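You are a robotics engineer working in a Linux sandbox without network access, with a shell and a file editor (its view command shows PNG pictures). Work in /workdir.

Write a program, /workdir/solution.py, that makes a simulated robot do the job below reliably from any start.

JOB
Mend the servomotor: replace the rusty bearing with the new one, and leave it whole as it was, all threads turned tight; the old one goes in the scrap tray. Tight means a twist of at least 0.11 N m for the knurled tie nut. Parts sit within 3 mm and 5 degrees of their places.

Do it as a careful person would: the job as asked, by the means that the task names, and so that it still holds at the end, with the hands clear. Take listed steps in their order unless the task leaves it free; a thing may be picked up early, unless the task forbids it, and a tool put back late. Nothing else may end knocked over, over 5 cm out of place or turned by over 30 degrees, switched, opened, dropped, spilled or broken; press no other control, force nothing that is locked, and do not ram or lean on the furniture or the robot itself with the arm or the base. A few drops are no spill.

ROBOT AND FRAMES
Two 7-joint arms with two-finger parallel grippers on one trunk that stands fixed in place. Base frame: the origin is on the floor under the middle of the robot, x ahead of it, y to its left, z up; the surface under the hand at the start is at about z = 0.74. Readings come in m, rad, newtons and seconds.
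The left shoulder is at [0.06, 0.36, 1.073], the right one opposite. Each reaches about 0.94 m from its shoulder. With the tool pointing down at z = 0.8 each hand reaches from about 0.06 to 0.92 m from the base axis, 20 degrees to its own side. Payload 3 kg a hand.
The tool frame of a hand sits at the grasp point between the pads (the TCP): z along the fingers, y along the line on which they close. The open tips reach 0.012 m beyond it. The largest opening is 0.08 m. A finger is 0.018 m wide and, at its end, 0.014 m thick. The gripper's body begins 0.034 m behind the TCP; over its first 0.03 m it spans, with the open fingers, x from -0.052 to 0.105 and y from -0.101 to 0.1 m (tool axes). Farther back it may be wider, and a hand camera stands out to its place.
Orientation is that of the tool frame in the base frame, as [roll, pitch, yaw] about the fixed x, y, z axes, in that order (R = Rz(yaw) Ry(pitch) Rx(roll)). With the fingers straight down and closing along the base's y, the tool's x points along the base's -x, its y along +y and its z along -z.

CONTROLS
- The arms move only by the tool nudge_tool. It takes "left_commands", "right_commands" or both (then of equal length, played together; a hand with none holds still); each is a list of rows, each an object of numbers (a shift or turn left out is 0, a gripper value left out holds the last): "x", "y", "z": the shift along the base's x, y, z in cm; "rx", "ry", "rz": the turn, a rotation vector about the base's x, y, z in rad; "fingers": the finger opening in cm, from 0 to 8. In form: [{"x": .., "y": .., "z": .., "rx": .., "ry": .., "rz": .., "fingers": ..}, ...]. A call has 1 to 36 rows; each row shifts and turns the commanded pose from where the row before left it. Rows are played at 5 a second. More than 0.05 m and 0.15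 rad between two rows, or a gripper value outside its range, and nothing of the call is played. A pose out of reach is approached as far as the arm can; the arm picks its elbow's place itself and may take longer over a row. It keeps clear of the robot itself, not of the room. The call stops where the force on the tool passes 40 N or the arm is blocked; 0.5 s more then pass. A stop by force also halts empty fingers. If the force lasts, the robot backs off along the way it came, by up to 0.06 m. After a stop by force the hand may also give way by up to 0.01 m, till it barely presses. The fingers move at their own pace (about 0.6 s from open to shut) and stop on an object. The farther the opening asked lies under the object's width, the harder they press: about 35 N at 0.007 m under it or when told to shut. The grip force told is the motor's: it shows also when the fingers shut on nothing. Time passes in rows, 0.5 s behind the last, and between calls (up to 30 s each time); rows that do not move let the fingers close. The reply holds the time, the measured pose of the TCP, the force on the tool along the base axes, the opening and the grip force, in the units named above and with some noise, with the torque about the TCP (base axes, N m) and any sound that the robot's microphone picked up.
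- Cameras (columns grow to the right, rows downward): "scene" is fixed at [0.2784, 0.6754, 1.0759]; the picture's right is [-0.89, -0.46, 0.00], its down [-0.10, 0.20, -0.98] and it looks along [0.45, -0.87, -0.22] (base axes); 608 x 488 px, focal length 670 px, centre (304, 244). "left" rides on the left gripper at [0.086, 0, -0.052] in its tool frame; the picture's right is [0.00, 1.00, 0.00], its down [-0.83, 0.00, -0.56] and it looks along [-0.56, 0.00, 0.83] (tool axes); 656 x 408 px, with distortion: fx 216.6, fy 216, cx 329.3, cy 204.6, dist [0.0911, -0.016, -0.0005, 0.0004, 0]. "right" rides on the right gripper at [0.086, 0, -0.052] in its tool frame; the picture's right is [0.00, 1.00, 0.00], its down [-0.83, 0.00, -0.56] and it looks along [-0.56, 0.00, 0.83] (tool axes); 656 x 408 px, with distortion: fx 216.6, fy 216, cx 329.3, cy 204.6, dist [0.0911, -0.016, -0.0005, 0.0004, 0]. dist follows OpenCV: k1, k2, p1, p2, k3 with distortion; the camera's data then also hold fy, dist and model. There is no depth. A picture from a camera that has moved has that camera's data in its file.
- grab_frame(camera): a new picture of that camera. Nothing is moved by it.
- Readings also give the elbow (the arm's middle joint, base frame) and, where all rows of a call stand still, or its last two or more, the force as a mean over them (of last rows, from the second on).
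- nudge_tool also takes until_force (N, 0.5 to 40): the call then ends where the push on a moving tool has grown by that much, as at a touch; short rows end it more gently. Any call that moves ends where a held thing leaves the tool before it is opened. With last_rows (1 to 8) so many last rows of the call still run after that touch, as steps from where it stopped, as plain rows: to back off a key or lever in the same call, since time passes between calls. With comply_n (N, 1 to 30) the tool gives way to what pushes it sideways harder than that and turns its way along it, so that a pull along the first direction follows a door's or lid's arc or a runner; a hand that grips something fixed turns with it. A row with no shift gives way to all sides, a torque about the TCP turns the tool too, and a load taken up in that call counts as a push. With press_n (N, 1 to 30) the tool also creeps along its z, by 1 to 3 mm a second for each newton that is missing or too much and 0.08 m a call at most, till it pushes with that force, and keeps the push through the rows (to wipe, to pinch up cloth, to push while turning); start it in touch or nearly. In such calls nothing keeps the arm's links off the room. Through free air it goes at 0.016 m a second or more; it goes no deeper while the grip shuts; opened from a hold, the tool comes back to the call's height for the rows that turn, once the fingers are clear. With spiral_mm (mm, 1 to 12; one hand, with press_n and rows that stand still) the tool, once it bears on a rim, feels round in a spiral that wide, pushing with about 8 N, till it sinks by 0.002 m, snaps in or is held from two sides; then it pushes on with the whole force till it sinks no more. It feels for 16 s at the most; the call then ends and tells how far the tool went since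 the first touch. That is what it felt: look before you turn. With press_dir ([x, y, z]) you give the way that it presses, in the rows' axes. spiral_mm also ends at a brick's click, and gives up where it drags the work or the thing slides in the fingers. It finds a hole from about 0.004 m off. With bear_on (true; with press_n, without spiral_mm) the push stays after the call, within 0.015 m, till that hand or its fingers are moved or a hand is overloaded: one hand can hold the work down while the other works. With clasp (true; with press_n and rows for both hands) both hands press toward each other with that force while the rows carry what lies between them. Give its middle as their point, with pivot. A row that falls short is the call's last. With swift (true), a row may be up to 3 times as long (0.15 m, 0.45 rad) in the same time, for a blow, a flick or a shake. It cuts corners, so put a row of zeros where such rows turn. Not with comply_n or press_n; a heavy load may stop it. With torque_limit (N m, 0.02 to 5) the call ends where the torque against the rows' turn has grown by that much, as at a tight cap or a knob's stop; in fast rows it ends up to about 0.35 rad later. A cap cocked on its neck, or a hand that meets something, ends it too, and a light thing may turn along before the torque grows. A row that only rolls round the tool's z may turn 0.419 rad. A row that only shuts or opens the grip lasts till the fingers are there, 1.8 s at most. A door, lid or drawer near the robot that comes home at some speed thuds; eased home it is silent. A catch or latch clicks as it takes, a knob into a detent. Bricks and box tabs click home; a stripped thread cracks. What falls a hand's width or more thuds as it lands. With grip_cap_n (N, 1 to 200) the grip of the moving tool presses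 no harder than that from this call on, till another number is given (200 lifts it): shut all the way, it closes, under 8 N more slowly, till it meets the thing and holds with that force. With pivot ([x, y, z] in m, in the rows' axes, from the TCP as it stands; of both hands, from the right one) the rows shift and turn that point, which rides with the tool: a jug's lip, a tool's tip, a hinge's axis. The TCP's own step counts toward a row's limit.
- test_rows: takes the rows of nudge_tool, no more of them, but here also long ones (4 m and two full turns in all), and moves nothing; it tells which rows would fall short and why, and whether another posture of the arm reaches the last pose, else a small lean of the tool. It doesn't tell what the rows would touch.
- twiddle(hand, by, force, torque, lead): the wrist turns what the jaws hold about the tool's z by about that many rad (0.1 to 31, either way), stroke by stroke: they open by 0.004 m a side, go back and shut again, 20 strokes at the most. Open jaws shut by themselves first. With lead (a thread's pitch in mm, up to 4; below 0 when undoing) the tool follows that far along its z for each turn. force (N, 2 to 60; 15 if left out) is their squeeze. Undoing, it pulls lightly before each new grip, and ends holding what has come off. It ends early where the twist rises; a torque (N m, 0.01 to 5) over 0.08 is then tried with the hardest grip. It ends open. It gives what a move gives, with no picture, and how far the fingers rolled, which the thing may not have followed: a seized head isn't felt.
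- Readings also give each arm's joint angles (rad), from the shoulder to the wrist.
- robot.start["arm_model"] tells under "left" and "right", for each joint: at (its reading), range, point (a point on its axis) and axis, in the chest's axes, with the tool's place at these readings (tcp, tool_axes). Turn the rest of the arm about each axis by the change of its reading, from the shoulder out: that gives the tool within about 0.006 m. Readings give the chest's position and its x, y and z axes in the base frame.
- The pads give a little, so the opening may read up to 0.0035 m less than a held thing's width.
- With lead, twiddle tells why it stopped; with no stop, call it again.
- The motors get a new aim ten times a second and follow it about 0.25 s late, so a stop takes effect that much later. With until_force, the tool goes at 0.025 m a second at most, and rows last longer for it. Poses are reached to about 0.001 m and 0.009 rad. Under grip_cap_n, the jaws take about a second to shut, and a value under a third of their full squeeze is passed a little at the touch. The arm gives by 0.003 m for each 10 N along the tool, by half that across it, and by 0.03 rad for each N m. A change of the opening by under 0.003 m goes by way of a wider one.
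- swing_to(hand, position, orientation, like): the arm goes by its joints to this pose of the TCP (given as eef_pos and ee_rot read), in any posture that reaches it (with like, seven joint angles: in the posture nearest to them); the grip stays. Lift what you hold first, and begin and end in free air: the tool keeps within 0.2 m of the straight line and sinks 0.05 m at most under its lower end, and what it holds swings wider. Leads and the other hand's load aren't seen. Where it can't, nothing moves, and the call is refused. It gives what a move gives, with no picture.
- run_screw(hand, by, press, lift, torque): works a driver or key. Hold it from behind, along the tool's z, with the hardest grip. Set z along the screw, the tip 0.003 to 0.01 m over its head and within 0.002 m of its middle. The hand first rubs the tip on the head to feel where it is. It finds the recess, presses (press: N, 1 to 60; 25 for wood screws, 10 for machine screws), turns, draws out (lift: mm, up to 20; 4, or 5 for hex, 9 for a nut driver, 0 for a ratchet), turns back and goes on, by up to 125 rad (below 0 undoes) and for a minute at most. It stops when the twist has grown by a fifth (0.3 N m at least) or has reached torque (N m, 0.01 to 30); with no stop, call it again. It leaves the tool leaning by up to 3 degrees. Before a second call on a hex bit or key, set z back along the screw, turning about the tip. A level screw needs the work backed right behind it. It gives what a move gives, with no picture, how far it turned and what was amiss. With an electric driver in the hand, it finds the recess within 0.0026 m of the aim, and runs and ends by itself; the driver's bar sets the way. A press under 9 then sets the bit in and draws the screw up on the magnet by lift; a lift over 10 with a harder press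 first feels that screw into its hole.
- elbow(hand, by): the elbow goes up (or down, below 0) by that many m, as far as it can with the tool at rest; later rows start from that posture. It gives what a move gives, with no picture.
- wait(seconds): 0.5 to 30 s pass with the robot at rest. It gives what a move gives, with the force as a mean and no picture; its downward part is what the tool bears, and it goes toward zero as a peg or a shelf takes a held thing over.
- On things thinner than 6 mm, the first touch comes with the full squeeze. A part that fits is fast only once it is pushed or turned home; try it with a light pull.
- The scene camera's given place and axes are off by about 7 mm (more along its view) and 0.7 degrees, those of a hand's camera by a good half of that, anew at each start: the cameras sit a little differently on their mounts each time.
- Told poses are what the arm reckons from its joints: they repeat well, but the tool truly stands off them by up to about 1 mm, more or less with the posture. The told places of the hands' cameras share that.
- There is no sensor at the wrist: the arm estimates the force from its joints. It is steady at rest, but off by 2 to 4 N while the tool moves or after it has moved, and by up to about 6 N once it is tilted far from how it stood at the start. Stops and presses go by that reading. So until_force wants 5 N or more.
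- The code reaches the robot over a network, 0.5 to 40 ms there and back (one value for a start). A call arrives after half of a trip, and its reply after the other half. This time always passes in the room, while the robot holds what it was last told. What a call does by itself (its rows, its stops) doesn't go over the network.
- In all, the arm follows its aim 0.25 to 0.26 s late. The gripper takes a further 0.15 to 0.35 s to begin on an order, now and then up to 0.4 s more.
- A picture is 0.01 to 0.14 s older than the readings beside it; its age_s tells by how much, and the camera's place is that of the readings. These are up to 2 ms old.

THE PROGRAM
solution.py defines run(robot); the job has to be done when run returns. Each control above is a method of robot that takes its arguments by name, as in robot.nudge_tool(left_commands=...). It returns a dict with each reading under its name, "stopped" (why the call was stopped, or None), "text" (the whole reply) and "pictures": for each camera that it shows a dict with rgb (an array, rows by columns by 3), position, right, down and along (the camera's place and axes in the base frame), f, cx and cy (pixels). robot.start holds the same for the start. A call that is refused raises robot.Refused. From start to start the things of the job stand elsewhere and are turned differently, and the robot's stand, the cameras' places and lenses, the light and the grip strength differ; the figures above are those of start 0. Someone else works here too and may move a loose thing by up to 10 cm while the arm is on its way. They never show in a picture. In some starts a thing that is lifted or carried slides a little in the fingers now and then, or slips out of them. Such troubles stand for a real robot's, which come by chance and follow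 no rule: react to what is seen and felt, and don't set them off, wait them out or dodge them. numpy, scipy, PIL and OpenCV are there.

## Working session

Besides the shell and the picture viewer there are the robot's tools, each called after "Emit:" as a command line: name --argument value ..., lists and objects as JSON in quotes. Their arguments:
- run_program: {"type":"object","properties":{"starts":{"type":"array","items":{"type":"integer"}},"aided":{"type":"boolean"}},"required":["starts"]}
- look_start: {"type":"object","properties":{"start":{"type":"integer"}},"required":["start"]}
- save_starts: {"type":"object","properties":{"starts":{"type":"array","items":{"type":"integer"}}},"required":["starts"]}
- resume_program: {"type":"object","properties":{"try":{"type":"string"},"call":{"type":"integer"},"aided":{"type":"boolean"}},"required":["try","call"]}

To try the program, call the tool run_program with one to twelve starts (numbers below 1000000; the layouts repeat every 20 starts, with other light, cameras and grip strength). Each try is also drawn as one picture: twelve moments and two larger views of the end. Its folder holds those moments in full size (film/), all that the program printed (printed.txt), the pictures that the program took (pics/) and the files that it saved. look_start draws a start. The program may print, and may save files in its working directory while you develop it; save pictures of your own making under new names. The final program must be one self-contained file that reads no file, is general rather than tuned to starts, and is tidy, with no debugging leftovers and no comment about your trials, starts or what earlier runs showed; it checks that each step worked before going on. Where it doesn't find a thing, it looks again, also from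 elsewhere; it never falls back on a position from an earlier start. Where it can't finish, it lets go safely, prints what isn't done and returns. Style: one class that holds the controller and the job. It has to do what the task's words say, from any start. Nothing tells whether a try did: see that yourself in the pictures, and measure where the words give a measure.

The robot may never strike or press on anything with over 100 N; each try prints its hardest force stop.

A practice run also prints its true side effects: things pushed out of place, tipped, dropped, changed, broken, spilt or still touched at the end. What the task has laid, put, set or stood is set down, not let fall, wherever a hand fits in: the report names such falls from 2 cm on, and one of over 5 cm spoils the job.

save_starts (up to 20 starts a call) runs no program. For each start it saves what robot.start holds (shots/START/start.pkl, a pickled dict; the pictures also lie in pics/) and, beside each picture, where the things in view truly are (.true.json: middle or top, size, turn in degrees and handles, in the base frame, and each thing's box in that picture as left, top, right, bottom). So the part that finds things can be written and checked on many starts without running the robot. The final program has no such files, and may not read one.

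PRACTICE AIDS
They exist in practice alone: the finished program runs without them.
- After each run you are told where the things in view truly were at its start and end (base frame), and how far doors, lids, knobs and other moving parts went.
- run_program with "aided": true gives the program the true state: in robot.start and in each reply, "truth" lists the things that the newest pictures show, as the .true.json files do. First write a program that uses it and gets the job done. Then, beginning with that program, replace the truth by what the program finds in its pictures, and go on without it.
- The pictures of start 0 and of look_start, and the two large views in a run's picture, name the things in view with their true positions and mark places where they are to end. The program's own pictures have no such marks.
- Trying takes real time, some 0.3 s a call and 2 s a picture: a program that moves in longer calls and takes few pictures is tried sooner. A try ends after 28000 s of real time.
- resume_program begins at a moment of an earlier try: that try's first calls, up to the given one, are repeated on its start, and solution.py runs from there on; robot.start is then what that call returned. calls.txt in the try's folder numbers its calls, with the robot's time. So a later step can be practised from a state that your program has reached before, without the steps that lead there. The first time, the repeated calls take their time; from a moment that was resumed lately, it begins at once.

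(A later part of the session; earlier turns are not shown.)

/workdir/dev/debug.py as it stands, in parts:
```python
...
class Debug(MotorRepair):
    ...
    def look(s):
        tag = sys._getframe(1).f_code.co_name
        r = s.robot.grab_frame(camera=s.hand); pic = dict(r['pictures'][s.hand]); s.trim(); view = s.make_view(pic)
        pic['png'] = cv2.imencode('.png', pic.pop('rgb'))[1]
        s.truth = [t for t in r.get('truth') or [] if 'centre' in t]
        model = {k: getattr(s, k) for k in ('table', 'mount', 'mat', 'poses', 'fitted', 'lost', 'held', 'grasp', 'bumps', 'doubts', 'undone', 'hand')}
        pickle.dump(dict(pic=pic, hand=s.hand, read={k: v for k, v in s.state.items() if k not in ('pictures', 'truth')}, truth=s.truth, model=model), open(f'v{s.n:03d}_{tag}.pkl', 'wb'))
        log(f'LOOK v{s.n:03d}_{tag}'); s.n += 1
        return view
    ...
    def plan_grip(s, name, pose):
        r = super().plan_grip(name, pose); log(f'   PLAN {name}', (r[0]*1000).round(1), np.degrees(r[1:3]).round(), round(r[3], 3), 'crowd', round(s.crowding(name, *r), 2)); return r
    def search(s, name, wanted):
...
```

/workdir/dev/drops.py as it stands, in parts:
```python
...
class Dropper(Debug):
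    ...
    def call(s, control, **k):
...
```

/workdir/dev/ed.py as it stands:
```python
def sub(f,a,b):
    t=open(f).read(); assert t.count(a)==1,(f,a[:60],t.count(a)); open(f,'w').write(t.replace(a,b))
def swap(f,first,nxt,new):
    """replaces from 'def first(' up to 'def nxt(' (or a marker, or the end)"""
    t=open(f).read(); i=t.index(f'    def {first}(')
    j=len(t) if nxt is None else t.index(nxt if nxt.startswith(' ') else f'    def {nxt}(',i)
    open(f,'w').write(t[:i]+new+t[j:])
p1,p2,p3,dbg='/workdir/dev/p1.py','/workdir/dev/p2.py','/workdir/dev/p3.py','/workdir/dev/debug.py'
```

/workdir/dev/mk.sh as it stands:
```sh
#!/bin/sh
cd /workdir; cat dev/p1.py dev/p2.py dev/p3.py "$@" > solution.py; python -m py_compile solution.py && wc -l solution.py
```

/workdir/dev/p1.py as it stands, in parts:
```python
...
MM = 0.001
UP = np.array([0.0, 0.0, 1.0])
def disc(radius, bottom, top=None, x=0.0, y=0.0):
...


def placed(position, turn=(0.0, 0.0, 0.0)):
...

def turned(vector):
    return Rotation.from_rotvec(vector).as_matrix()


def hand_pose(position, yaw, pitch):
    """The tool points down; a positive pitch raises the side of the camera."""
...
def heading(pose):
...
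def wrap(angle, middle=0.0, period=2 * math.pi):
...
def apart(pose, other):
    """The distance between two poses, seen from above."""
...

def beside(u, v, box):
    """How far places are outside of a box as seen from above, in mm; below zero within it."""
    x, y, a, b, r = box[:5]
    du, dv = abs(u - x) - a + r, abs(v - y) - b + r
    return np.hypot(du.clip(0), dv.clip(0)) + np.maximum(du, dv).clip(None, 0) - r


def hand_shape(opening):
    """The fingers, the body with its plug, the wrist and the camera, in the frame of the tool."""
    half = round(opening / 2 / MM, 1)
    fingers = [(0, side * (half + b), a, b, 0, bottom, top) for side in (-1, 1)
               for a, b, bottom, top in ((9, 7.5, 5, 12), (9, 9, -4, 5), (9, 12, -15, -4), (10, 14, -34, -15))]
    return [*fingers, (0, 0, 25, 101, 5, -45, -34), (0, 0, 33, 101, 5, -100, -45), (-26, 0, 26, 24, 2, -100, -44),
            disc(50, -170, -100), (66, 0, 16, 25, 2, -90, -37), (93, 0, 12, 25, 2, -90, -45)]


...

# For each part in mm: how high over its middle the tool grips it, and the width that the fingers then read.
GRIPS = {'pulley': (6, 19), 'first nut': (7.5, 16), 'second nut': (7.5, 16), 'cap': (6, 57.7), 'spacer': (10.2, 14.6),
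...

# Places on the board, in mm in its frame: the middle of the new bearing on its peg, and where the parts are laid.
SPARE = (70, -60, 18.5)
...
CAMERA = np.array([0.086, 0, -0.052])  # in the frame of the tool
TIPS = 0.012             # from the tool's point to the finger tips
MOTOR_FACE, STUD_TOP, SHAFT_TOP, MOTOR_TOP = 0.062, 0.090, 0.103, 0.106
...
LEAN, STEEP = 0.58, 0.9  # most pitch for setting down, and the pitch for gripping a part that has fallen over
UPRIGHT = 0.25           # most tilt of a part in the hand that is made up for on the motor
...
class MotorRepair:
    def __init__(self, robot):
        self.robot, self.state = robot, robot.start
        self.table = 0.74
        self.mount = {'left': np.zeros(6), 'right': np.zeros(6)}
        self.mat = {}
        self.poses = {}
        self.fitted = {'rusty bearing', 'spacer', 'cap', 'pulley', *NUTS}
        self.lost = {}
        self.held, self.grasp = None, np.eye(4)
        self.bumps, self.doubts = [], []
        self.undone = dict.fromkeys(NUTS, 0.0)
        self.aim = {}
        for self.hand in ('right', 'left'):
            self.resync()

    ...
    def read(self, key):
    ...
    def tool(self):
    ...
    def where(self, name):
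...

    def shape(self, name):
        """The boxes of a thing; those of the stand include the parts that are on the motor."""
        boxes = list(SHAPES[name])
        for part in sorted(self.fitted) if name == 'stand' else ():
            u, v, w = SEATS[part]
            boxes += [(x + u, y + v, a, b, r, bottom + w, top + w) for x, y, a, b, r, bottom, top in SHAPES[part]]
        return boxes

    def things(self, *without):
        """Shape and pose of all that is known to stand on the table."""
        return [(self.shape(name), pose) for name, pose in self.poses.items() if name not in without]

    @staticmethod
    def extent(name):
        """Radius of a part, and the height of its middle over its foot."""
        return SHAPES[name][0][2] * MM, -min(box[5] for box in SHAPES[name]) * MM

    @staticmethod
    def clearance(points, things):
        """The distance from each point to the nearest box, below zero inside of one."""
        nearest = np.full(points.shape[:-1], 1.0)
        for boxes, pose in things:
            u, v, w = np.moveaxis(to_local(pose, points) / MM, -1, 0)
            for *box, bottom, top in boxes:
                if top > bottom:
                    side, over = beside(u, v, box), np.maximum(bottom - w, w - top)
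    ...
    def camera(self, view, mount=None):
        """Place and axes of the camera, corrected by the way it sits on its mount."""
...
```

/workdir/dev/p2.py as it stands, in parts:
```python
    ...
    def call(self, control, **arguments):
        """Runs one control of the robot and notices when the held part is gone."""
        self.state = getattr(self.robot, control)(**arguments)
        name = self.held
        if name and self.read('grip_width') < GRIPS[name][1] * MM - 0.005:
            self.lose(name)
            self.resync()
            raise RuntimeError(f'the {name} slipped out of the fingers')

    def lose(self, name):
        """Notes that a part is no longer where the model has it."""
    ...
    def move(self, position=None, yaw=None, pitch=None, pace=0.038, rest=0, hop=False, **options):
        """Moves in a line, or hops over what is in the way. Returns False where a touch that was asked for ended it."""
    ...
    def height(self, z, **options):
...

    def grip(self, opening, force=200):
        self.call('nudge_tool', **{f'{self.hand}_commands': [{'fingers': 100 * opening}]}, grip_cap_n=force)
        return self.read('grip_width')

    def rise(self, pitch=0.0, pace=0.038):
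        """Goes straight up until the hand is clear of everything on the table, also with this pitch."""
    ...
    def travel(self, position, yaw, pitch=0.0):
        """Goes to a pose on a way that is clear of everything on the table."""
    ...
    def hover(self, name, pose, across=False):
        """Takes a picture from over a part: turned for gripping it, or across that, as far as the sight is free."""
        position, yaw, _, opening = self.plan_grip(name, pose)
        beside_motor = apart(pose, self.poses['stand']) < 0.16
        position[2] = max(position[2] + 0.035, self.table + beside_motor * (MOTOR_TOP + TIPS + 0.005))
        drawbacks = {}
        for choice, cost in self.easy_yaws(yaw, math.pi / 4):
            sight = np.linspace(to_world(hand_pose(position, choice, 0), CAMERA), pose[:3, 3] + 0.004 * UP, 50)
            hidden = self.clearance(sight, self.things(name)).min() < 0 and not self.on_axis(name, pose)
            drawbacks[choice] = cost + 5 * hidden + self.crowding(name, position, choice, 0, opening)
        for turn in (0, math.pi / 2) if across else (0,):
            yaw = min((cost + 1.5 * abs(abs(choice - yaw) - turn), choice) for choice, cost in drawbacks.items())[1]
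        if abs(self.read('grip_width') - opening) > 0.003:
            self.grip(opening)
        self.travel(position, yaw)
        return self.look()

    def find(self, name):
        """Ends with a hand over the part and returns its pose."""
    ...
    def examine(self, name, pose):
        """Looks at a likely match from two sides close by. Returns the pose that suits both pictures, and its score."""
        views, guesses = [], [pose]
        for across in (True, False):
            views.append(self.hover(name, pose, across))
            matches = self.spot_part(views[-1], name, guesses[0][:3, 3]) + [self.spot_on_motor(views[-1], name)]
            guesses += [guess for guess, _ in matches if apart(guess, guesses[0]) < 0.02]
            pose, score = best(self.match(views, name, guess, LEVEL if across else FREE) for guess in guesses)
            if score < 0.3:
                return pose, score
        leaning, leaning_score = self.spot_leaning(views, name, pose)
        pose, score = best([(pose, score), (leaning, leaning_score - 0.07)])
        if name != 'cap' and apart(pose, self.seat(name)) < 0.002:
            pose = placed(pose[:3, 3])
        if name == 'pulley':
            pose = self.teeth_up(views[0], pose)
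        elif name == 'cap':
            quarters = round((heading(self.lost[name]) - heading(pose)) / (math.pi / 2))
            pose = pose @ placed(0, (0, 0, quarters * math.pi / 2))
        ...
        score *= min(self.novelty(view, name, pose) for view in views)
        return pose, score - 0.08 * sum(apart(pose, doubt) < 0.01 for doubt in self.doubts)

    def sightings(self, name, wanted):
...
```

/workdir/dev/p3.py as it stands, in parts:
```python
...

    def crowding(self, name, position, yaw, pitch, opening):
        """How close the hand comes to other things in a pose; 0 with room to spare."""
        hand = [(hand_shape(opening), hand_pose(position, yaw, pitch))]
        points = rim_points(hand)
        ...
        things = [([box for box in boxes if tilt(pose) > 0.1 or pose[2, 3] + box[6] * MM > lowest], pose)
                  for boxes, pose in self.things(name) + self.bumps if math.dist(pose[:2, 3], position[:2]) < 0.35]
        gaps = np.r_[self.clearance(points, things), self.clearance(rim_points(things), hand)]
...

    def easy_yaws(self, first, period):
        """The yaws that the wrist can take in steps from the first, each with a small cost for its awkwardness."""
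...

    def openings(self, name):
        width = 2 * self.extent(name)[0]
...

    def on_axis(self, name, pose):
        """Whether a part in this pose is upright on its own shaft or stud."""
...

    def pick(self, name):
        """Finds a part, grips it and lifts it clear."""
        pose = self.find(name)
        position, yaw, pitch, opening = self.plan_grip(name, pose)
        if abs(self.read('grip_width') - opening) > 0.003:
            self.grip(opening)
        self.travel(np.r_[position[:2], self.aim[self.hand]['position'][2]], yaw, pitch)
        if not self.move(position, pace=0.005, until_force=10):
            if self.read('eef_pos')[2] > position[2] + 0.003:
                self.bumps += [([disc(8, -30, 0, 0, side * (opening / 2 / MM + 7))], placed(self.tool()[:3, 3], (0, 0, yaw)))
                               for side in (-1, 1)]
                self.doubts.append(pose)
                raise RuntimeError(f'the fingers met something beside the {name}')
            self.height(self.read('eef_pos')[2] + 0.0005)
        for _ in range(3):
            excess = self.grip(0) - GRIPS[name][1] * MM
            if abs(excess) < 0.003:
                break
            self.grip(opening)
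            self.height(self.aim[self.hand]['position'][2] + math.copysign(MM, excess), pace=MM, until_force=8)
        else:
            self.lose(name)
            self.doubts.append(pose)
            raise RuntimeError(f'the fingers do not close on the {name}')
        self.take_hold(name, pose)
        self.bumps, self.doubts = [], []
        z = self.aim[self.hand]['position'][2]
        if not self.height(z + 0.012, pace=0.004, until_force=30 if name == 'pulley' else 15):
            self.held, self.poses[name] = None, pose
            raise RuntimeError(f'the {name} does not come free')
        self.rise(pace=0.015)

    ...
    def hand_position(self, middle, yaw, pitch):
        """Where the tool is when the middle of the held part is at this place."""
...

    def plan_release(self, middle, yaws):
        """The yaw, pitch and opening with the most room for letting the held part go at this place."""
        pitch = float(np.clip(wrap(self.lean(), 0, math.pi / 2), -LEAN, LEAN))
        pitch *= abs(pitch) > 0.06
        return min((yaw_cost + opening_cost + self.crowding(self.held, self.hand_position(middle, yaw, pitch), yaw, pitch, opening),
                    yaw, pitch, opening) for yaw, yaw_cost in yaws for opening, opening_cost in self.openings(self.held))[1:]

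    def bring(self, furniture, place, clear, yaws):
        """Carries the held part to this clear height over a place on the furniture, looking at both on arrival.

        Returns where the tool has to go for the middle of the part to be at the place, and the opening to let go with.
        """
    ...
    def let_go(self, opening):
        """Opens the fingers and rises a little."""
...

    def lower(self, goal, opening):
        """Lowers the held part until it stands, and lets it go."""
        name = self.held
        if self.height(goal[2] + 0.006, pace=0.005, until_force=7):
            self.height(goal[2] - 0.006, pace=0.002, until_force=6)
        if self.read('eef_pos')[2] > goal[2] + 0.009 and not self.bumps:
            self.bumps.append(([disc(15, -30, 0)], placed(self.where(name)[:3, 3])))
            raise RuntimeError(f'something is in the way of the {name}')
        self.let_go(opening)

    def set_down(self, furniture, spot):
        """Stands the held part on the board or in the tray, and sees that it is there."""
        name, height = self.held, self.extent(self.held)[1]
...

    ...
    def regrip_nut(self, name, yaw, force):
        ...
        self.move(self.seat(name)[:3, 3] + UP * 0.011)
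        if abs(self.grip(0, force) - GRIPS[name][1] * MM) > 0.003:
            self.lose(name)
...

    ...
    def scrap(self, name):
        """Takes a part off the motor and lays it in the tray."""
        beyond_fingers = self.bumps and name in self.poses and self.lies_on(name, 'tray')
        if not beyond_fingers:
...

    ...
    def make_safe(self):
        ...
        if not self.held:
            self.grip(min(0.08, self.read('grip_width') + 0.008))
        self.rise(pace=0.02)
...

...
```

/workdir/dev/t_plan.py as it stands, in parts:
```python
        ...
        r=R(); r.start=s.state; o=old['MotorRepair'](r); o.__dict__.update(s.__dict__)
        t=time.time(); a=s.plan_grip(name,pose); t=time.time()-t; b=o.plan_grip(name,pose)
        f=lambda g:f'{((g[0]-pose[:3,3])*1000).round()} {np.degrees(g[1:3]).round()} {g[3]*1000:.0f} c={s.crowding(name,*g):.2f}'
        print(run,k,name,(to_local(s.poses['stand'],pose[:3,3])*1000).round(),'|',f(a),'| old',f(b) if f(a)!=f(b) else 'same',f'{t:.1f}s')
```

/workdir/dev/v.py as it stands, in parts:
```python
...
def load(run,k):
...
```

```bash
cd /workdir; cat > /tmp/e.py <<'E'
exec(open('/workdir/dev/ed.py').read())
t=open(p1).read()
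i=t.index("def hand_shape(opening):"); j=t.index("    return [*fingers, (0, 0, 25, 101")
t=t[:i]+'''def hand_shape(width, opening):
    """The fingers on their way from open to this width, the body with its plug, the wrist and the camera."""
    inner, way = round(width / 2 / MM, 1), round((opening - width) / 4 / MM, 1)
    fingers = [(0, side * (inner + way + b), a, way + b, 0, bottom, top) for side in (-1, 1)
               for a, b, bottom, top in ((9, 7.5, 5, 12), (9, 9, -4, 5), (9, 12, -15, -4), (10, 14, -34, -15))]
'''+t[j:]
i=t.index("# For each part in mm: how high"); j=t.index("# Places on the board")
t=t[:i]+'''# How many mm over its middle the tool grips each part.
GRIPS = {'pulley': 6, 'first nut': 7.5, 'second nut': 7.5, 'cap': 6, 'spacer': 10.2, 'rusty bearing': 6.5,
         'new bearing': 6}

'''+t[j:]
open(p1,'w').write(t)
sub(p1,"""        self.held, self.grasp = None, np.eye(4)
        self.bumps, self.doubts = [], []
""","""        self.held, self.grasp, self.width = None, np.eye(4), 0.0
        self.bumps, self.doubts, self.tried = [], [], []
""")
sub(p1,"""    def shape(self, name):""","""    def shape(self, name, without=()):""")
sub(p1,"for part in sorted(self.fitted) if name == 'stand' else ():","for part in sorted(self.fitted.difference(without)) if name == 'stand' else ():")
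sub(p1,"return [(self.shape(name), pose) for name, pose in","return [(self.shape(name, without), pose) for name, pose in")
sub(p1,"TIPS = 0.012 ","PADS = 0.001             # by how much the opening reads under the width of a held part\nTIPS = 0.012 ")
sub(p1,"def turned(vector):",'''def turned(vector):''')
sub(p1,"def beside(u, v, box):",'''def depth_of_tips(pitch):
    """How far the finger tips reach below the tool's point."""
    return TIPS * math.cos(pitch) + 0.009 * abs(math.sin(pitch))


def beside(u, v, box):''')
sub(p2,"self.read('grip_width') < GRIPS[name][1] * MM - 0.005:","self.read('grip_width') < 0.7 * self.width:")
sub(p2,"position, yaw, _, opening = self.plan_grip(name, pose)","position, yaw, _, width, opening = self.plan_grip(name, pose)")
sub(p2,"self.crowding(name, position, choice, 0, opening)","self.crowding(name, position, choice, 0, width, opening)")
sub(p2,"""        return pose, score - 0.08 * sum(apart(pose, doubt) < 0.01 for doubt in self.doubts)
""","""        expected = math.dist(pose[:3, 3], self.lost[name][:3, 3]) < 0.015
        return pose, score + 0.07 * expected - 0.15 * sum(apart(pose, doubt) < 0.01 for doubt in self.doubts)
""")
sub(p3,"def crowding(self, name, position, yaw, pitch, opening):","def crowding(self, name, position, yaw, pitch, width, opening):")
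sub(p3,"hand_shape(opening)","hand_shape(width, opening)")
sub(p3,"for boxes, pose in self.things(name) + self.bumps if math.dist","for boxes, pose in self.things(name) if math.dist")
swap(p3,'openings','on_axis','''    @staticmethod
    def openings(width):
        """The openings for a part of this width, each with a cost for being narrow."""
        return [(width + 0.013, 0.0), (width + 0.007, 0.5)]

''')
swap(p3,'plan_grip','lean','''    def grips(self, name, pose):
        """Yields the ways to grip a part, each after its cost: the regrips that it takes and how unsure it is."""
        (radius, height), axis, lying = self.extent(name), pose[:3, 2], abs(pose[2, 2]) < 0.6
        first = heading(pose) if name == 'cap' and not lying else math.atan2(axis[1], axis[0])
        middle = pose[:3, 3] + (0 if lying else GRIPS[name] * MM * UP)
        for yaw, yaw_cost in self.easy_yaws(first, math.pi / 2 if name == 'cap' else math.pi / 18):
            ahead, aside, _ = turned(yaw * UP).T
            by_ends = abs(axis @ aside) > 0.7
            width = 2 * (height if by_ends else radius)
            floor = self.floor(middle + np.outer((1, -1), aside) * (width / 2 + 0.003)).max()
            steep = [STEEP] if math.cos(yaw) < -0.5 and floor < self.table + 0.05 else []
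            for pitch, offset in itertools.product([0.0, 0.35, -0.35, 0.55, -0.55, *steep], (0, 1, -1)):
                lean = math.pi if by_ends else abs(wrap(pitch - math.atan2(axis @ ahead, axis[2])))
                cost = yaw_cost + 100 * (by_ends - abs(axis @ aside)) ** 2 + abs(pitch) ** 0.25
                cost += 2 * sum(lean > limit for limit in (UPRIGHT, math.pi / 4, 3 * math.pi / 4))
                cost += 2 * (offset != lying * round(axis @ ahead))
                cost += sum(4 * math.exp(-4 * (wrap(yaw - old_yaw, 0, math.pi) ** 2 + (pitch - old_pitch) ** 2))
                            for old_yaw, old_pitch in self.tried)
                position = middle + 0.005 * offset * ahead
                if not self.on_axis(name, pose):
                    position[2] = max(position[2], floor + depth_of_tips(pitch) + MM)
                    cost += 2000 * max(0, position[2] - pose[2, 3] - GRIPS[name] * MM - 0.004)
                for opening, opening_cost in self.openings(width):
                    yield cost + opening_cost, position, yaw, pitch, width, opening

    def plan_grip(self, name, pose):
        """The best grip that has room: position, yaw, pitch, the width of the part and the opening."""
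        least, choice = math.inf, None
        for cost, *grip in sorted(self.grips(name, pose), key=lambda option: option[0]):
            if cost >= least:
                break
            cost += self.crowding(name, *grip)
            if cost < least:
                least, choice = cost, grip
        return choice

    def take_hold(self, name, pose):
        """Notes a part as held; the pads have centred and squared it. One held by its ends counts as lying."""
        self.held, self.grasp, self.width = name, np.linalg.inv(self.tool()) @ pose, self.read('grip_width')
        level = hand_pose(0, 0, math.pi / 2 if abs(self.grasp[1, 2]) > 0.7 else self.lean())
        twist = math.pi / 2 * round(heading(level @ self.grasp) / (math.pi / 2))
        self.grasp = placed(self.grasp[:3, 3] * (1, 0, 1)) @ level.T @ placed(0, (0, 0, twist))
        self.fitted.discard(name)
        self.poses.pop(name, None)
        self.bumps, self.doubts, self.tried = [], [], []

''')
swap(p3,'pick','fetch','''    def pick(self, name):
        """Finds a part, grips it and lifts it clear."""
        pose = self.find(name)
        position, yaw, pitch, width, opening = self.plan_grip(name, pose)
        self.tried.append((yaw, pitch))
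        if abs(self.read('grip_width') - opening) > 0.003:
            self.grip(opening)
        self.travel(np.r_[position[:2], self.aim[self.hand]['position'][2]], yaw, pitch)
        if not self.move(position, pace=0.005, until_force=10):
            if self.read('eef_pos')[2] > position[2] + 0.003:
                raise RuntimeError(f'the fingers met something beside the {name}')
            self.height(self.read('eef_pos')[2] + 0.0005)
        for _ in range(3):
            excess = self.grip(0) + PADS - width
            if abs(excess) < 0.003:
                break
            self.grip(opening)
            self.height(self.aim[self.hand]['position'][2] + math.copysign(MM, excess), pace=MM, until_force=8)
        else:
            self.lose(name)
            self.doubts += [pose] if excess < 0 else []
            raise RuntimeError(f'the fingers do not close on the {name}')
        self.take_hold(name, pose)
        z = self.aim[self.hand]['position'][2]
        if not self.height(z + 0.012, pace=0.004, until_force=30 if name == 'pulley' else 15):
            self.held, self.poses[name] = None, pose
            raise RuntimeError(f'the {name} does not come free')
        self.rise(pace=0.015)

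''')
swap(p3,'plan_release','bring','''    def plan_release(self, middle, yaws):
        """The yaw, pitch and opening with the most room for letting the held part go at this place."""
        pitch = float(np.clip(wrap(self.lean(), 0, math.pi / 2), -LEAN, LEAN))
        pitch *= abs(pitch) > 0.06
        width, options = self.width + PADS, []
        for (yaw, yaw_cost), (opening, opening_cost) in itertools.product(yaws, self.openings(width)):
            crowding = self.crowding(self.held, self.hand_position(middle, yaw, pitch), yaw, pitch, width, opening)
            options.append((yaw_cost + opening_cost + crowding, yaw, pitch, opening))
        return min(options)[1:]

''')
swap(p3,'lower','set_down','''    def lower(self, goal, opening):
        """Lowers the held part until it or the finger tips touch down, and lets it go."""
        level = max(goal[2], self.floor(goal) + depth_of_tips(self.aim[self.hand]['pitch']))
        if self.height(level + 0.006, pace=0.005, until_force=7):
            self.height(level - 0.006, pace=0.002, until_force=6)
        if self.read('eef_pos')[2] > level + 0.009 and not self.bumps:
            self.bumps.append(([disc(15, -30, 0)], placed(self.where(self.held)[:3, 3])))
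            raise RuntimeError(f'something is in the way of the {self.held}')
        self.height(self.read('eef_pos')[2] + 0.0007)
        self.let_go(opening)

''')
sub(p3,"if abs(self.grip(0, force) - GRIPS[name][1] * MM) > 0.003:","if abs(self.grip(0, force) + PADS - 2 * self.extent(name)[0]) > 0.003:")
sub(p3,"beyond_fingers = self.bumps and","beyond_fingers = len(self.tried) > 1 and")
sub(p2,"""    def grip(self, opening, force=200):
        self.call('nudge_tool', **{f'{self.hand}_commands': [{'fingers': 100 * opening}]}""","""    def grip(self, opening, force=200):
        self.call('nudge_tool', **{f'{self.hand}_commands': [{'fingers': min(8.0, 100 * opening)}]}""")
sub(p3,"self.grip(min(0.08, self.read('grip_width') + 0.008))","self.grip(self.read('grip_width') + 0.008)")
sub(dbg,"'bumps', 'doubts', 'undone'","'bumps', 'doubts', 'tried', 'width', 'undone'")
sub(dbg,"round(r[3], 3), 'crowd'","round(r[4], 3), 'crowd'")
E
python /tmp/e.py; sed -i "s/f=lambda g:.*/f=lambda g:f'{((g[0]-pose[:3,3])*1000).round()} {np.degrees(g[1:3]).round()} {g[-1]*1000:.0f}'/; s/print(run,k,name/print(f'c={s.crowding(name,*a):.2f}',run,k,name/" dev/t_plan.py; python dev/t_plan.py 022_start4 024_start3 024_start14 | grep -v 'c=0.0.*same'
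cat > dev/t1.py <<'E'
exec(open('dev/v.py').read())
for run,k,name,p in (('024_start14',57,'second nut',placed((.609,.156,.748),(math.pi/2,0,math.radians(67+180)))),('024_start3',46,'spacer',placed((.5283,-.045,.809),(math.pi/2,0,math.radians(-174+180))))):
    s,v=load(run,k); s.tried=[]
    for i in range(4):
        g=s.plan_grip(name,p); print(name,p[:3,2].round(2),((g[0]-p[:3,3])*1000).round(1),np.degrees(g[1:3]).round(),g[3:],round(s.crowding(name,*g),2)); s.tried.append(g[1:3])
E
python dev/t1.py
```

```text
c=0.52 022_start4 27 spacer [ 0.  0. 76.] | [ 0.  0. 10.] [-10.   0.] 29 | old same 0.1s
c=3.42 022_start4 42 rusty bearing [-40. -72.   3.] | [ 2. -4. 10.] [120.   0.] 35 | old [ 3. -4. 10.] [130.   0.] 35 0.6s
c=0.00 024_start3 12 pulley [ 0.  0. 97.] | [0. 0. 6.] [30.  0.] 33 | old [0. 0. 6.] [20.  0.] 33 0.0s
c=0.52 024_start3 29 spacer [ 0.  0. 76.] | [ 0.  0. 10.] [10.  0.] 29 | old same 0.1s
c=0.00 024_start3 91 rusty bearing [-115.   20.    3.] | [ 0.  0. 10.] [-40.   0.] 35 | old [ 0.  0. 10.] [-30.   0.] 35 0.0s
c=0.07 024_start3 94 new bearing [ 249. -108.   19.] | [0. 0. 6.] [-60.   0.] 35 | old [0. 0. 6.] [-10.   0.] 35 0.1s
c=0.52 024_start14 29 spacer [ 0.  0. 76.] | [ 0.  0. 10.] [-10.   0.] 29 | old same 0.1s
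second nut [-0.92  0.39  0.  ] [2.  4.6 5.8] [-113.    0.] [0.019, 0.032] 5.28
second nut [-0.92  0.39  0.  ] [2.  4.6 5.8] [-113.    0.] [0.019, 0.032] 5.28
second nut [-0.92  0.39  0.  ] [2.  4.6 5.8] [-113.    0.] [0.019, 0.032] 5.28
second nut [-0.92  0.39  0.  ] [2.  4.6 5.8] [-113.    0.] [0.019, 0.032] 5.28
spacer [ 0.1  -0.99  0.  ] [0.  0.  9.6] [-84.  32.] [0.016, 0.028999999999999998] 4.84
spacer [ 0.1  -0.99  0.  ] [0.  0.  9.6] [-84.  32.] [0.016, 0.028999999999999998] 4.84
spacer [ 0.1  -0.99  0.  ] [0.  0.  9.1] [-84.  20.] [0.016, 0.028999999999999998] 5.66
spacer [ 0.1  -0.99  0.  ] [-0.5  5.   9.1] [-84. -20.] [0.016, 0.028999999999999998] 13.66
```

```bash
cd /workdir; dev/mk.sh dev/debug.py
```

```text
1370 solution.py
```

Emit:
run_program --starts '[22,23,34,29,20,32,35,38]' --aided true

```text
start 22: the program ran to its end; ended at 816 s after 510 calls; force stops 0; side effects: none; picture: runs/025_start22/film.png
truly, at the start (base frame, m): motor service stand middle [0.636, -0.041, 0.785], turned -136.0 degrees; new bearing middle [0.527, 0.201, 0.758], turned -91.0 degrees; motor front cap middle [0.636, -0.041, 0.813], turned -136.0 degrees; knurled tie nut middle [0.669, -0.041, 0.831], turned -136.0 degrees; knurled tie nut middle [0.602, -0.04, 0.831], turned -136.0 degrees; belt pulley middle [0.636, -0.041, 0.837], turned -136.0 degrees; scrap tray top [0.628, -0.241, 0.744], turned -127.0 degrees; scrap tray middle [0.628, -0.241, 0.752], turned -127.0 degrees; motor parts board middle [0.587, 0.271, 0.75], turned -91.0 degrees; blue shop towel middle [0.568, 0.532, 0.756], its own corners [[0.589, 0.52, 0.741], [0.626, 0.585, 0.756], [0.621, 0.575, 0.763], [0.495, 0.446, 0.741]], 27% lying open
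truly, at the end (base frame, m): motor service stand middle [0.636, -0.041, 0.785], turned -136.0 degrees; motor rotor middle [0.636, -0.041, 0.801], turned -136.0 degrees; motor front cap middle [0.636, -0.041, 0.813], turned -136.0 degrees; knurled tie nut middle [0.669, -0.041, 0.831], turned 132.0 degrees; knurled tie nut middle [0.602, -0.04, 0.831], turned 129.0 degrees; belt pulley middle [0.636, -0.041, 0.837], turned -175.0 degrees; rusty bearing middle [0.629, -0.241, 0.747], turned -142.0 degrees; scrap tray top [0.628, -0.241, 0.744], turned -127.0 degrees; blue shop towel middle [0.568, 0.532, 0.756], its own corners [[0.589, 0.52, 0.741], [0.626, 0.585, 0.756], [0.621, 0.575, 0.763], [0.495, 0.446, 0.741]], 27% lying open; motor parts board middle [0.587, 0.271, 0.75], turned -91.0 degrees; scrap tray middle [0.628, -0.241, 0.752], turned -127.0 degrees
slid second nut 1.9 -0
the cap slipped out of the fingers at 318 s
beyond 26.0; beyond 21.0; the pulley slipped out of the fingers at 760 s
The servomotor is mended.
t 815.5 looks 53

start 23: the program ran to its end; ended at 761 s after 482 calls; force stops 0; side effects: none; picture: runs/025_start23/film.png
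truly, at the start (base frame, m): motor service stand middle [0.528, -0.06, 0.785], turned -71.0 degrees; new bearing middle [0.548, 0.21, 0.758], turned -100.0 degrees; motor front cap middle [0.528, -0.06, 0.813], turned -71.0 degrees; knurled tie nut middle [0.543, -0.03, 0.831], turned -71.0 degrees; knurled tie nut middle [0.514, -0.09, 0.831], turned -71.0 degrees; belt pulley middle [0.528, -0.06, 0.837], turned -71.0 degrees; scrap tray top [0.596, -0.253, 0.744], turned -127.0 degrees; scrap tray middle [0.596, -0.253, 0.752], turned -127.0 degrees; motor parts board middle [0.62, 0.268, 0.75], turned -100.0 degrees; servomotor leaflet middle [0.884, 0.036, 0.873], turned -87.0 degrees
truly, at the end (base frame, m): motor service stand middle [0.529, -0.06, 0.785], turned -71.0 degrees; motor rotor middle [0.529, -0.06, 0.801], turned -71.0 degrees; motor front cap middle [0.529, -0.06, 0.813], turned -70.0 degrees; knurled tie nut middle [0.543, -0.03, 0.831], turned -148.0 degrees; knurled tie nut middle [0.514, -0.09, 0.831], turned -118.0 degrees; belt pulley middle [0.529, -0.06, 0.837], turned -57.0 degrees; rusty bearing middle [0.596, -0.253, 0.747], turned -78.0 degrees; scrap tray top [0.596, -0.253, 0.744], turned -127.0 degrees; blue shop towel middle [0.568, 0.532, 0.756], its own corners [[0.589, 0.52, 0.741], [0.626, 0.585, 0.756], [0.621, 0.575, 0.763], [0.495, 0.446, 0.741]], 27% lying open; scrap tray middle [0.596, -0.253, 0.752], turned -127.0 degrees; motor parts board middle [0.62, 0.269, 0.75], turned -100.0 degrees
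beyond 26.0; beyond 48.0; The servomotor is mended.
t 760.5 looks 49

start 34: the program ran to its end; ended at 785 s after 515 calls; force stops 0; side effects: none; picture: runs/025_start34/film.png
truly, at the start (base frame, m): motor service stand middle [0.578, 0.083, 0.785], turned -113.0 degrees; new bearing middle [0.62, 0.239, 0.758], turned -79.0 degrees; motor front cap middle [0.578, 0.083, 0.813], turned -113.0 degrees; knurled tie nut middle [0.609, 0.095, 0.831], turned -113.0 degrees; knurled tie nut middle [0.547, 0.07, 0.831], turned -113.0 degrees; belt pulley middle [0.578, 0.083, 0.837], turned -113.0 degrees; scrap tray top [0.665, -0.211, 0.744], turned -69.0 degrees; scrap tray middle [0.665, -0.211, 0.752], turned -69.0 degrees; motor parts board middle [0.666, 0.319, 0.75], turned -79.0 degrees
truly, at the end (base frame, m): motor service stand middle [0.578, 0.083, 0.785], turned -113.0 degrees; motor rotor middle [0.577, 0.083, 0.801], turned -113.0 degrees; motor front cap middle [0.578, 0.083, 0.813], turned -113.0 degrees; knurled tie nut middle [0.608, 0.095, 0.831], turned 151.0 degrees; knurled tie nut middle [0.547, 0.071, 0.831], turned 154.0 degrees; belt pulley middle [0.577, 0.083, 0.837], turned -146.0 degrees; rusty bearing middle [0.663, -0.213, 0.747], turned -111.0 degrees; scrap tray top [0.666, -0.212, 0.744], turned -69.0 degrees; motor parts board middle [0.666, 0.319, 0.75], turned -79.0 degrees; scrap tray middle [0.666, -0.212, 0.752], turned -69.0 degrees
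something is in the way of the cap at 313 s
beyond 28.0; beyond 25.0; The servomotor is mended.
t 784.7 looks 56

start 29: the program ran to its end; ended at 786 s after 500 calls; force stops 0; side effects: none; picture: runs/025_start29/film.png
truly, at the start (base frame, m): motor service stand middle [0.56, -0.025, 0.785], turned -86.0 degrees; new bearing middle [0.525, 0.248, 0.758], turned -111.0 degrees; motor front cap middle [0.56, -0.025, 0.813], turned -86.0 degrees; knurled tie nut middle [0.582, 0.0, 0.831], turned -86.0 degrees; knurled tie nut middle [0.538, -0.05, 0.831], turned -86.0 degrees; belt pulley middle [0.56, -0.025, 0.837], turned -86.0 degrees; scrap tray top [0.595, -0.229, 0.744], turned -117.0 degrees; motor parts board middle [0.606, 0.292, 0.75], turned -111.0 degrees; scrap tray middle [0.595, -0.229, 0.752], turned -117.0 degrees; blue shop towel middle [0.568, 0.532, 0.756], its own corners [[0.589, 0.52, 0.741], [0.626, 0.585, 0.756], [0.621, 0.575, 0.763], [0.495, 0.446, 0.741]], 27% lying open; servomotor leaflet middle [0.892, -0.003, 0.873], turned -92.0 degrees
truly, at the end (base frame, m): motor service stand middle [0.56, -0.025, 0.785], turned -86.0 degrees; motor rotor middle [0.56, -0.025, 0.801], turned -86.0 degrees; motor front cap middle [0.56, -0.025, 0.813], turned -86.0 degrees; knurled tie nut middle [0.582, 0.0, 0.831], turned -161.0 degrees; knurled tie nut middle [0.539, -0.05, 0.831], turned -157.0 degrees; belt pulley middle [0.56, -0.025, 0.837], turned -78.0 degrees; rusty bearing middle [0.596, -0.226, 0.747], turned -82.0 degrees; scrap tray top [0.595, -0.229, 0.744], turned -117.0 degrees; motor parts board middle [0.606, 0.292, 0.75], turned -111.0 degrees; scrap tray middle [0.595, -0.229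, 0.752], turned -117.0 degrees
slid spacer -0.1 -5
beyond 28.0; beyond 24.0; The servomotor is mended.
t 786.2 looks 53

start 20: the program ran to its end; ended at 761 s after 484 calls; force stops 0; side effects: none; picture: runs/025_start20/film.png
truly, at the start (base frame, m): motor service stand middle [0.671, -0.03, 0.785], turned -88.0 degrees; new bearing middle [0.61, 0.169, 0.758], turned -89.0 degrees; motor front cap middle [0.671, -0.03, 0.813], turned -88.0 degrees; knurled tie nut middle [0.693, -0.006, 0.831], turned -88.0 degrees; knurled tie nut middle [0.648, -0.054, 0.831], turned -88.0 degrees; belt pulley middle [0.671, -0.03, 0.837], turned -88.0 degrees; scrap tray top [0.667, -0.265, 0.744], turned -76.0 degrees; scrap tray middle [0.667, -0.265, 0.752], turned -76.0 degrees; motor parts board middle [0.668, 0.24, 0.75], turned -89.0 degrees; blue shop towel middle [0.618, 0.482, 0.756], its own corners [[0.639, 0.47, 0.741], [0.676, 0.535, 0.756], [0.671, 0.525, 0.763], [0.545, 0.396, 0.741]], 27% lying open
truly, at the end (base frame, m): motor service stand middle [0.671, -0.03, 0.785], turned -88.0 degrees; motor rotor middle [0.671, -0.03, 0.801], turned -88.0 degrees; motor front cap middle [0.671, -0.03, 0.813], turned -88.0 degrees; knurled tie nut middle [0.693, -0.006, 0.831], turned -169.0 degrees; knurled tie nut middle [0.648, -0.055, 0.831], turned -170.0 degrees; belt pulley middle [0.671, -0.03, 0.837], turned -69.0 degrees; rusty bearing middle [0.666, -0.262, 0.747], turned -85.0 degrees; scrap tray top [0.667, -0.265, 0.744], turned -76.0 degrees; blue shop towel middle [0.618, 0.482, 0.756], its own corners [[0.639, 0.47, 0.741], [0.676, 0.535, 0.756], [0.671, 0.525, 0.763], [0.545, 0.396, 0.741]], 27% lying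 open; scrap tray middle [0.667, -0.265, 0.752], turned -76.0 degrees; motor parts board middle [0.668, 0.24, 0.75], turned -89.0 degrees
beyond 26.0; beyond 23.0; The servomotor is mended.
t 760.5 looks 49

start 32: the program ran to its end; ended at 756 s after 480 calls; force stops 0; side effects: none; picture: runs/025_start32/film.png
truly, at the start (base frame, m): motor service stand middle [0.616, -0.015, 0.785], turned -104.0 degrees; new bearing middle [0.616, 0.208, 0.758], turned -70.0 degrees; motor front cap middle [0.616, -0.015, 0.813], turned -104.0 degrees; knurled tie nut middle [0.644, 0.002, 0.831], turned -104.0 degrees; knurled tie nut middle [0.587, -0.032, 0.831], turned -104.0 degrees; belt pulley middle [0.616, -0.015, 0.837], turned -104.0 degrees; scrap tray top [0.676, -0.264, 0.744], turned -67.0 degrees; scrap tray middle [0.676, -0.264, 0.752], turned -67.0 degrees; motor parts board middle [0.649, 0.294, 0.75], turned -70.0 degrees; servomotor leaflet middle [0.919, -0.002, 0.873], turned -89.0 degrees
truly, at the end (base frame, m): motor service stand middle [0.615, -0.015, 0.785], turned -104.0 degrees; motor rotor middle [0.615, -0.015, 0.801], turned -103.0 degrees; motor front cap middle [0.615, -0.015, 0.813], turned -104.0 degrees; knurled tie nut middle [0.644, 0.002, 0.831], turned 162.0 degrees; knurled tie nut middle [0.587, -0.032, 0.831], turned 164.0 degrees; belt pulley middle [0.615, -0.015, 0.837], turned -54.0 degrees; rusty bearing middle [0.676, -0.263, 0.747], turned -101.0 degrees; scrap tray top [0.676, -0.264, 0.744], turned -67.0 degrees; motor parts board middle [0.649, 0.294, 0.75], turned -70.0 degrees; scrap tray middle [0.676, -0.264, 0.752], turned -67.0 degrees
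beyond 23.0; beyond 16.0; The servomotor is mended.
t 755.6 looks 49

start 35: the program ran to its end; ended at 831 s after 533 calls; force stops 0; side effects: none; picture: runs/025_start35/film.png
truly, at the start (base frame, m): motor service stand middle [0.655, -0.022, 0.785], turned -77.0 degrees; new bearing middle [0.597, 0.243, 0.758], turned -87.0 degrees; motor front cap middle [0.655, -0.022, 0.813], turned -77.0 degrees; knurled tie nut middle [0.673, 0.006, 0.831], turned -77.0 degrees; knurled tie nut middle [0.637, -0.05, 0.831], turned -77.0 degrees; belt pulley middle [0.655, -0.022, 0.837], turned -77.0 degrees; scrap tray top [0.653, -0.202, 0.744], turned -87.0 degrees; motor parts board middle [0.653, 0.317, 0.75], turned -87.0 degrees; scrap tray middle [0.653, -0.202, 0.752], turned -87.0 degrees; servomotor leaflet middle [0.934, 0.092, 0.873], turned -83.0 degrees
truly, at the end (base frame, m): motor service stand middle [0.651, -0.02, 0.785], turned -80.0 degrees; motor rotor middle [0.652, -0.021, 0.801], turned -80.0 degrees; motor front cap middle [0.651, -0.02, 0.813], turned -80.0 degrees; knurled tie nut middle [0.671, 0.007, 0.831], turned -145.0 degrees; knurled tie nut middle [0.632, -0.048, 0.831], turned -144.0 degrees; belt pulley middle [0.652, -0.021, 0.837], turned -60.0 degrees; rusty bearing middle [0.65, -0.202, 0.747], turned -73.0 degrees; scrap tray top [0.653, -0.202, 0.744], turned -87.0 degrees; motor parts board middle [0.653, 0.317, 0.75], turned -87.0 degrees; blue shop towel middle [0.619, 0.582, 0.756], its own corners [[0.639, 0.569, 0.741], [0.676, 0.634, 0.756], [0.671, 0.625, 0.763], [0.545, 0.496, 0.741]], 27% lying open; scrap tray middle [0.653, -0.202, 0.752], turned -87.0 degrees
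the spacer slipped out of the fingers at 427 s
slid spacer -2.2 -0
the first nut does not slide on at 527 s
slid first nut 11.1 -5
beyond 29.0; beyond 23.0; The servomotor is mended.
t 831.3 looks 57

start 38: the program ran to its end; ended at 740 s after 482 calls; force stops 0; side effects: none; picture: runs/025_start38/film.png
truly, at the start (base frame, m): motor service stand middle [0.54, -0.082, 0.785], turned -151.0 degrees; new bearing middle [0.51, 0.199, 0.758], turned -112.0 degrees; motor front cap middle [0.54, -0.082, 0.813], turned -151.0 degrees; knurled tie nut middle [0.572, -0.091, 0.831], turned -151.0 degrees; knurled tie nut middle [0.508, -0.073, 0.831], turned -151.0 degrees; belt pulley middle [0.54, -0.082, 0.837], turned -151.0 degrees; scrap tray top [0.624, -0.309, 0.744], turned -95.0 degrees; scrap tray middle [0.624, -0.309, 0.752], turned -95.0 degrees; motor parts board middle [0.591, 0.242, 0.75], turned -112.0 degrees; servomotor leaflet middle [0.875, -0.053, 0.873], turned -85.0 degrees
truly, at the end (base frame, m): motor service stand middle [0.54, -0.081, 0.785], turned -151.0 degrees; motor rotor middle [0.54, -0.081, 0.801], turned -151.0 degrees; motor front cap middle [0.539, -0.081, 0.813], turned -151.0 degrees; knurled tie nut middle [0.572, -0.09, 0.831], turned 118.0 degrees; knurled tie nut middle [0.508, -0.072, 0.831], turned 116.0 degrees; belt pulley middle [0.54, -0.081, 0.837], turned -158.0 degrees; rusty bearing middle [0.624, -0.31, 0.747], turned -146.0 degrees; scrap tray top [0.624, -0.309, 0.744], turned -95.0 degrees; blue shop towel middle [0.569, 0.482, 0.756], its own corners [[0.589, 0.469, 0.741], [0.626, 0.534, 0.756], [0.621, 0.525, 0.763], [0.495, 0.396, 0.741]], 27% lying open; scrap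 tray middle [0.624, -0.309, 0.752], turned -95.0 degrees; motor parts board middle [0.591, 0.242, 0.75], turned -112.0 degrees
beyond 26.0; beyond 23.0; The servomotor is mended.
t 740.4 looks 49
```

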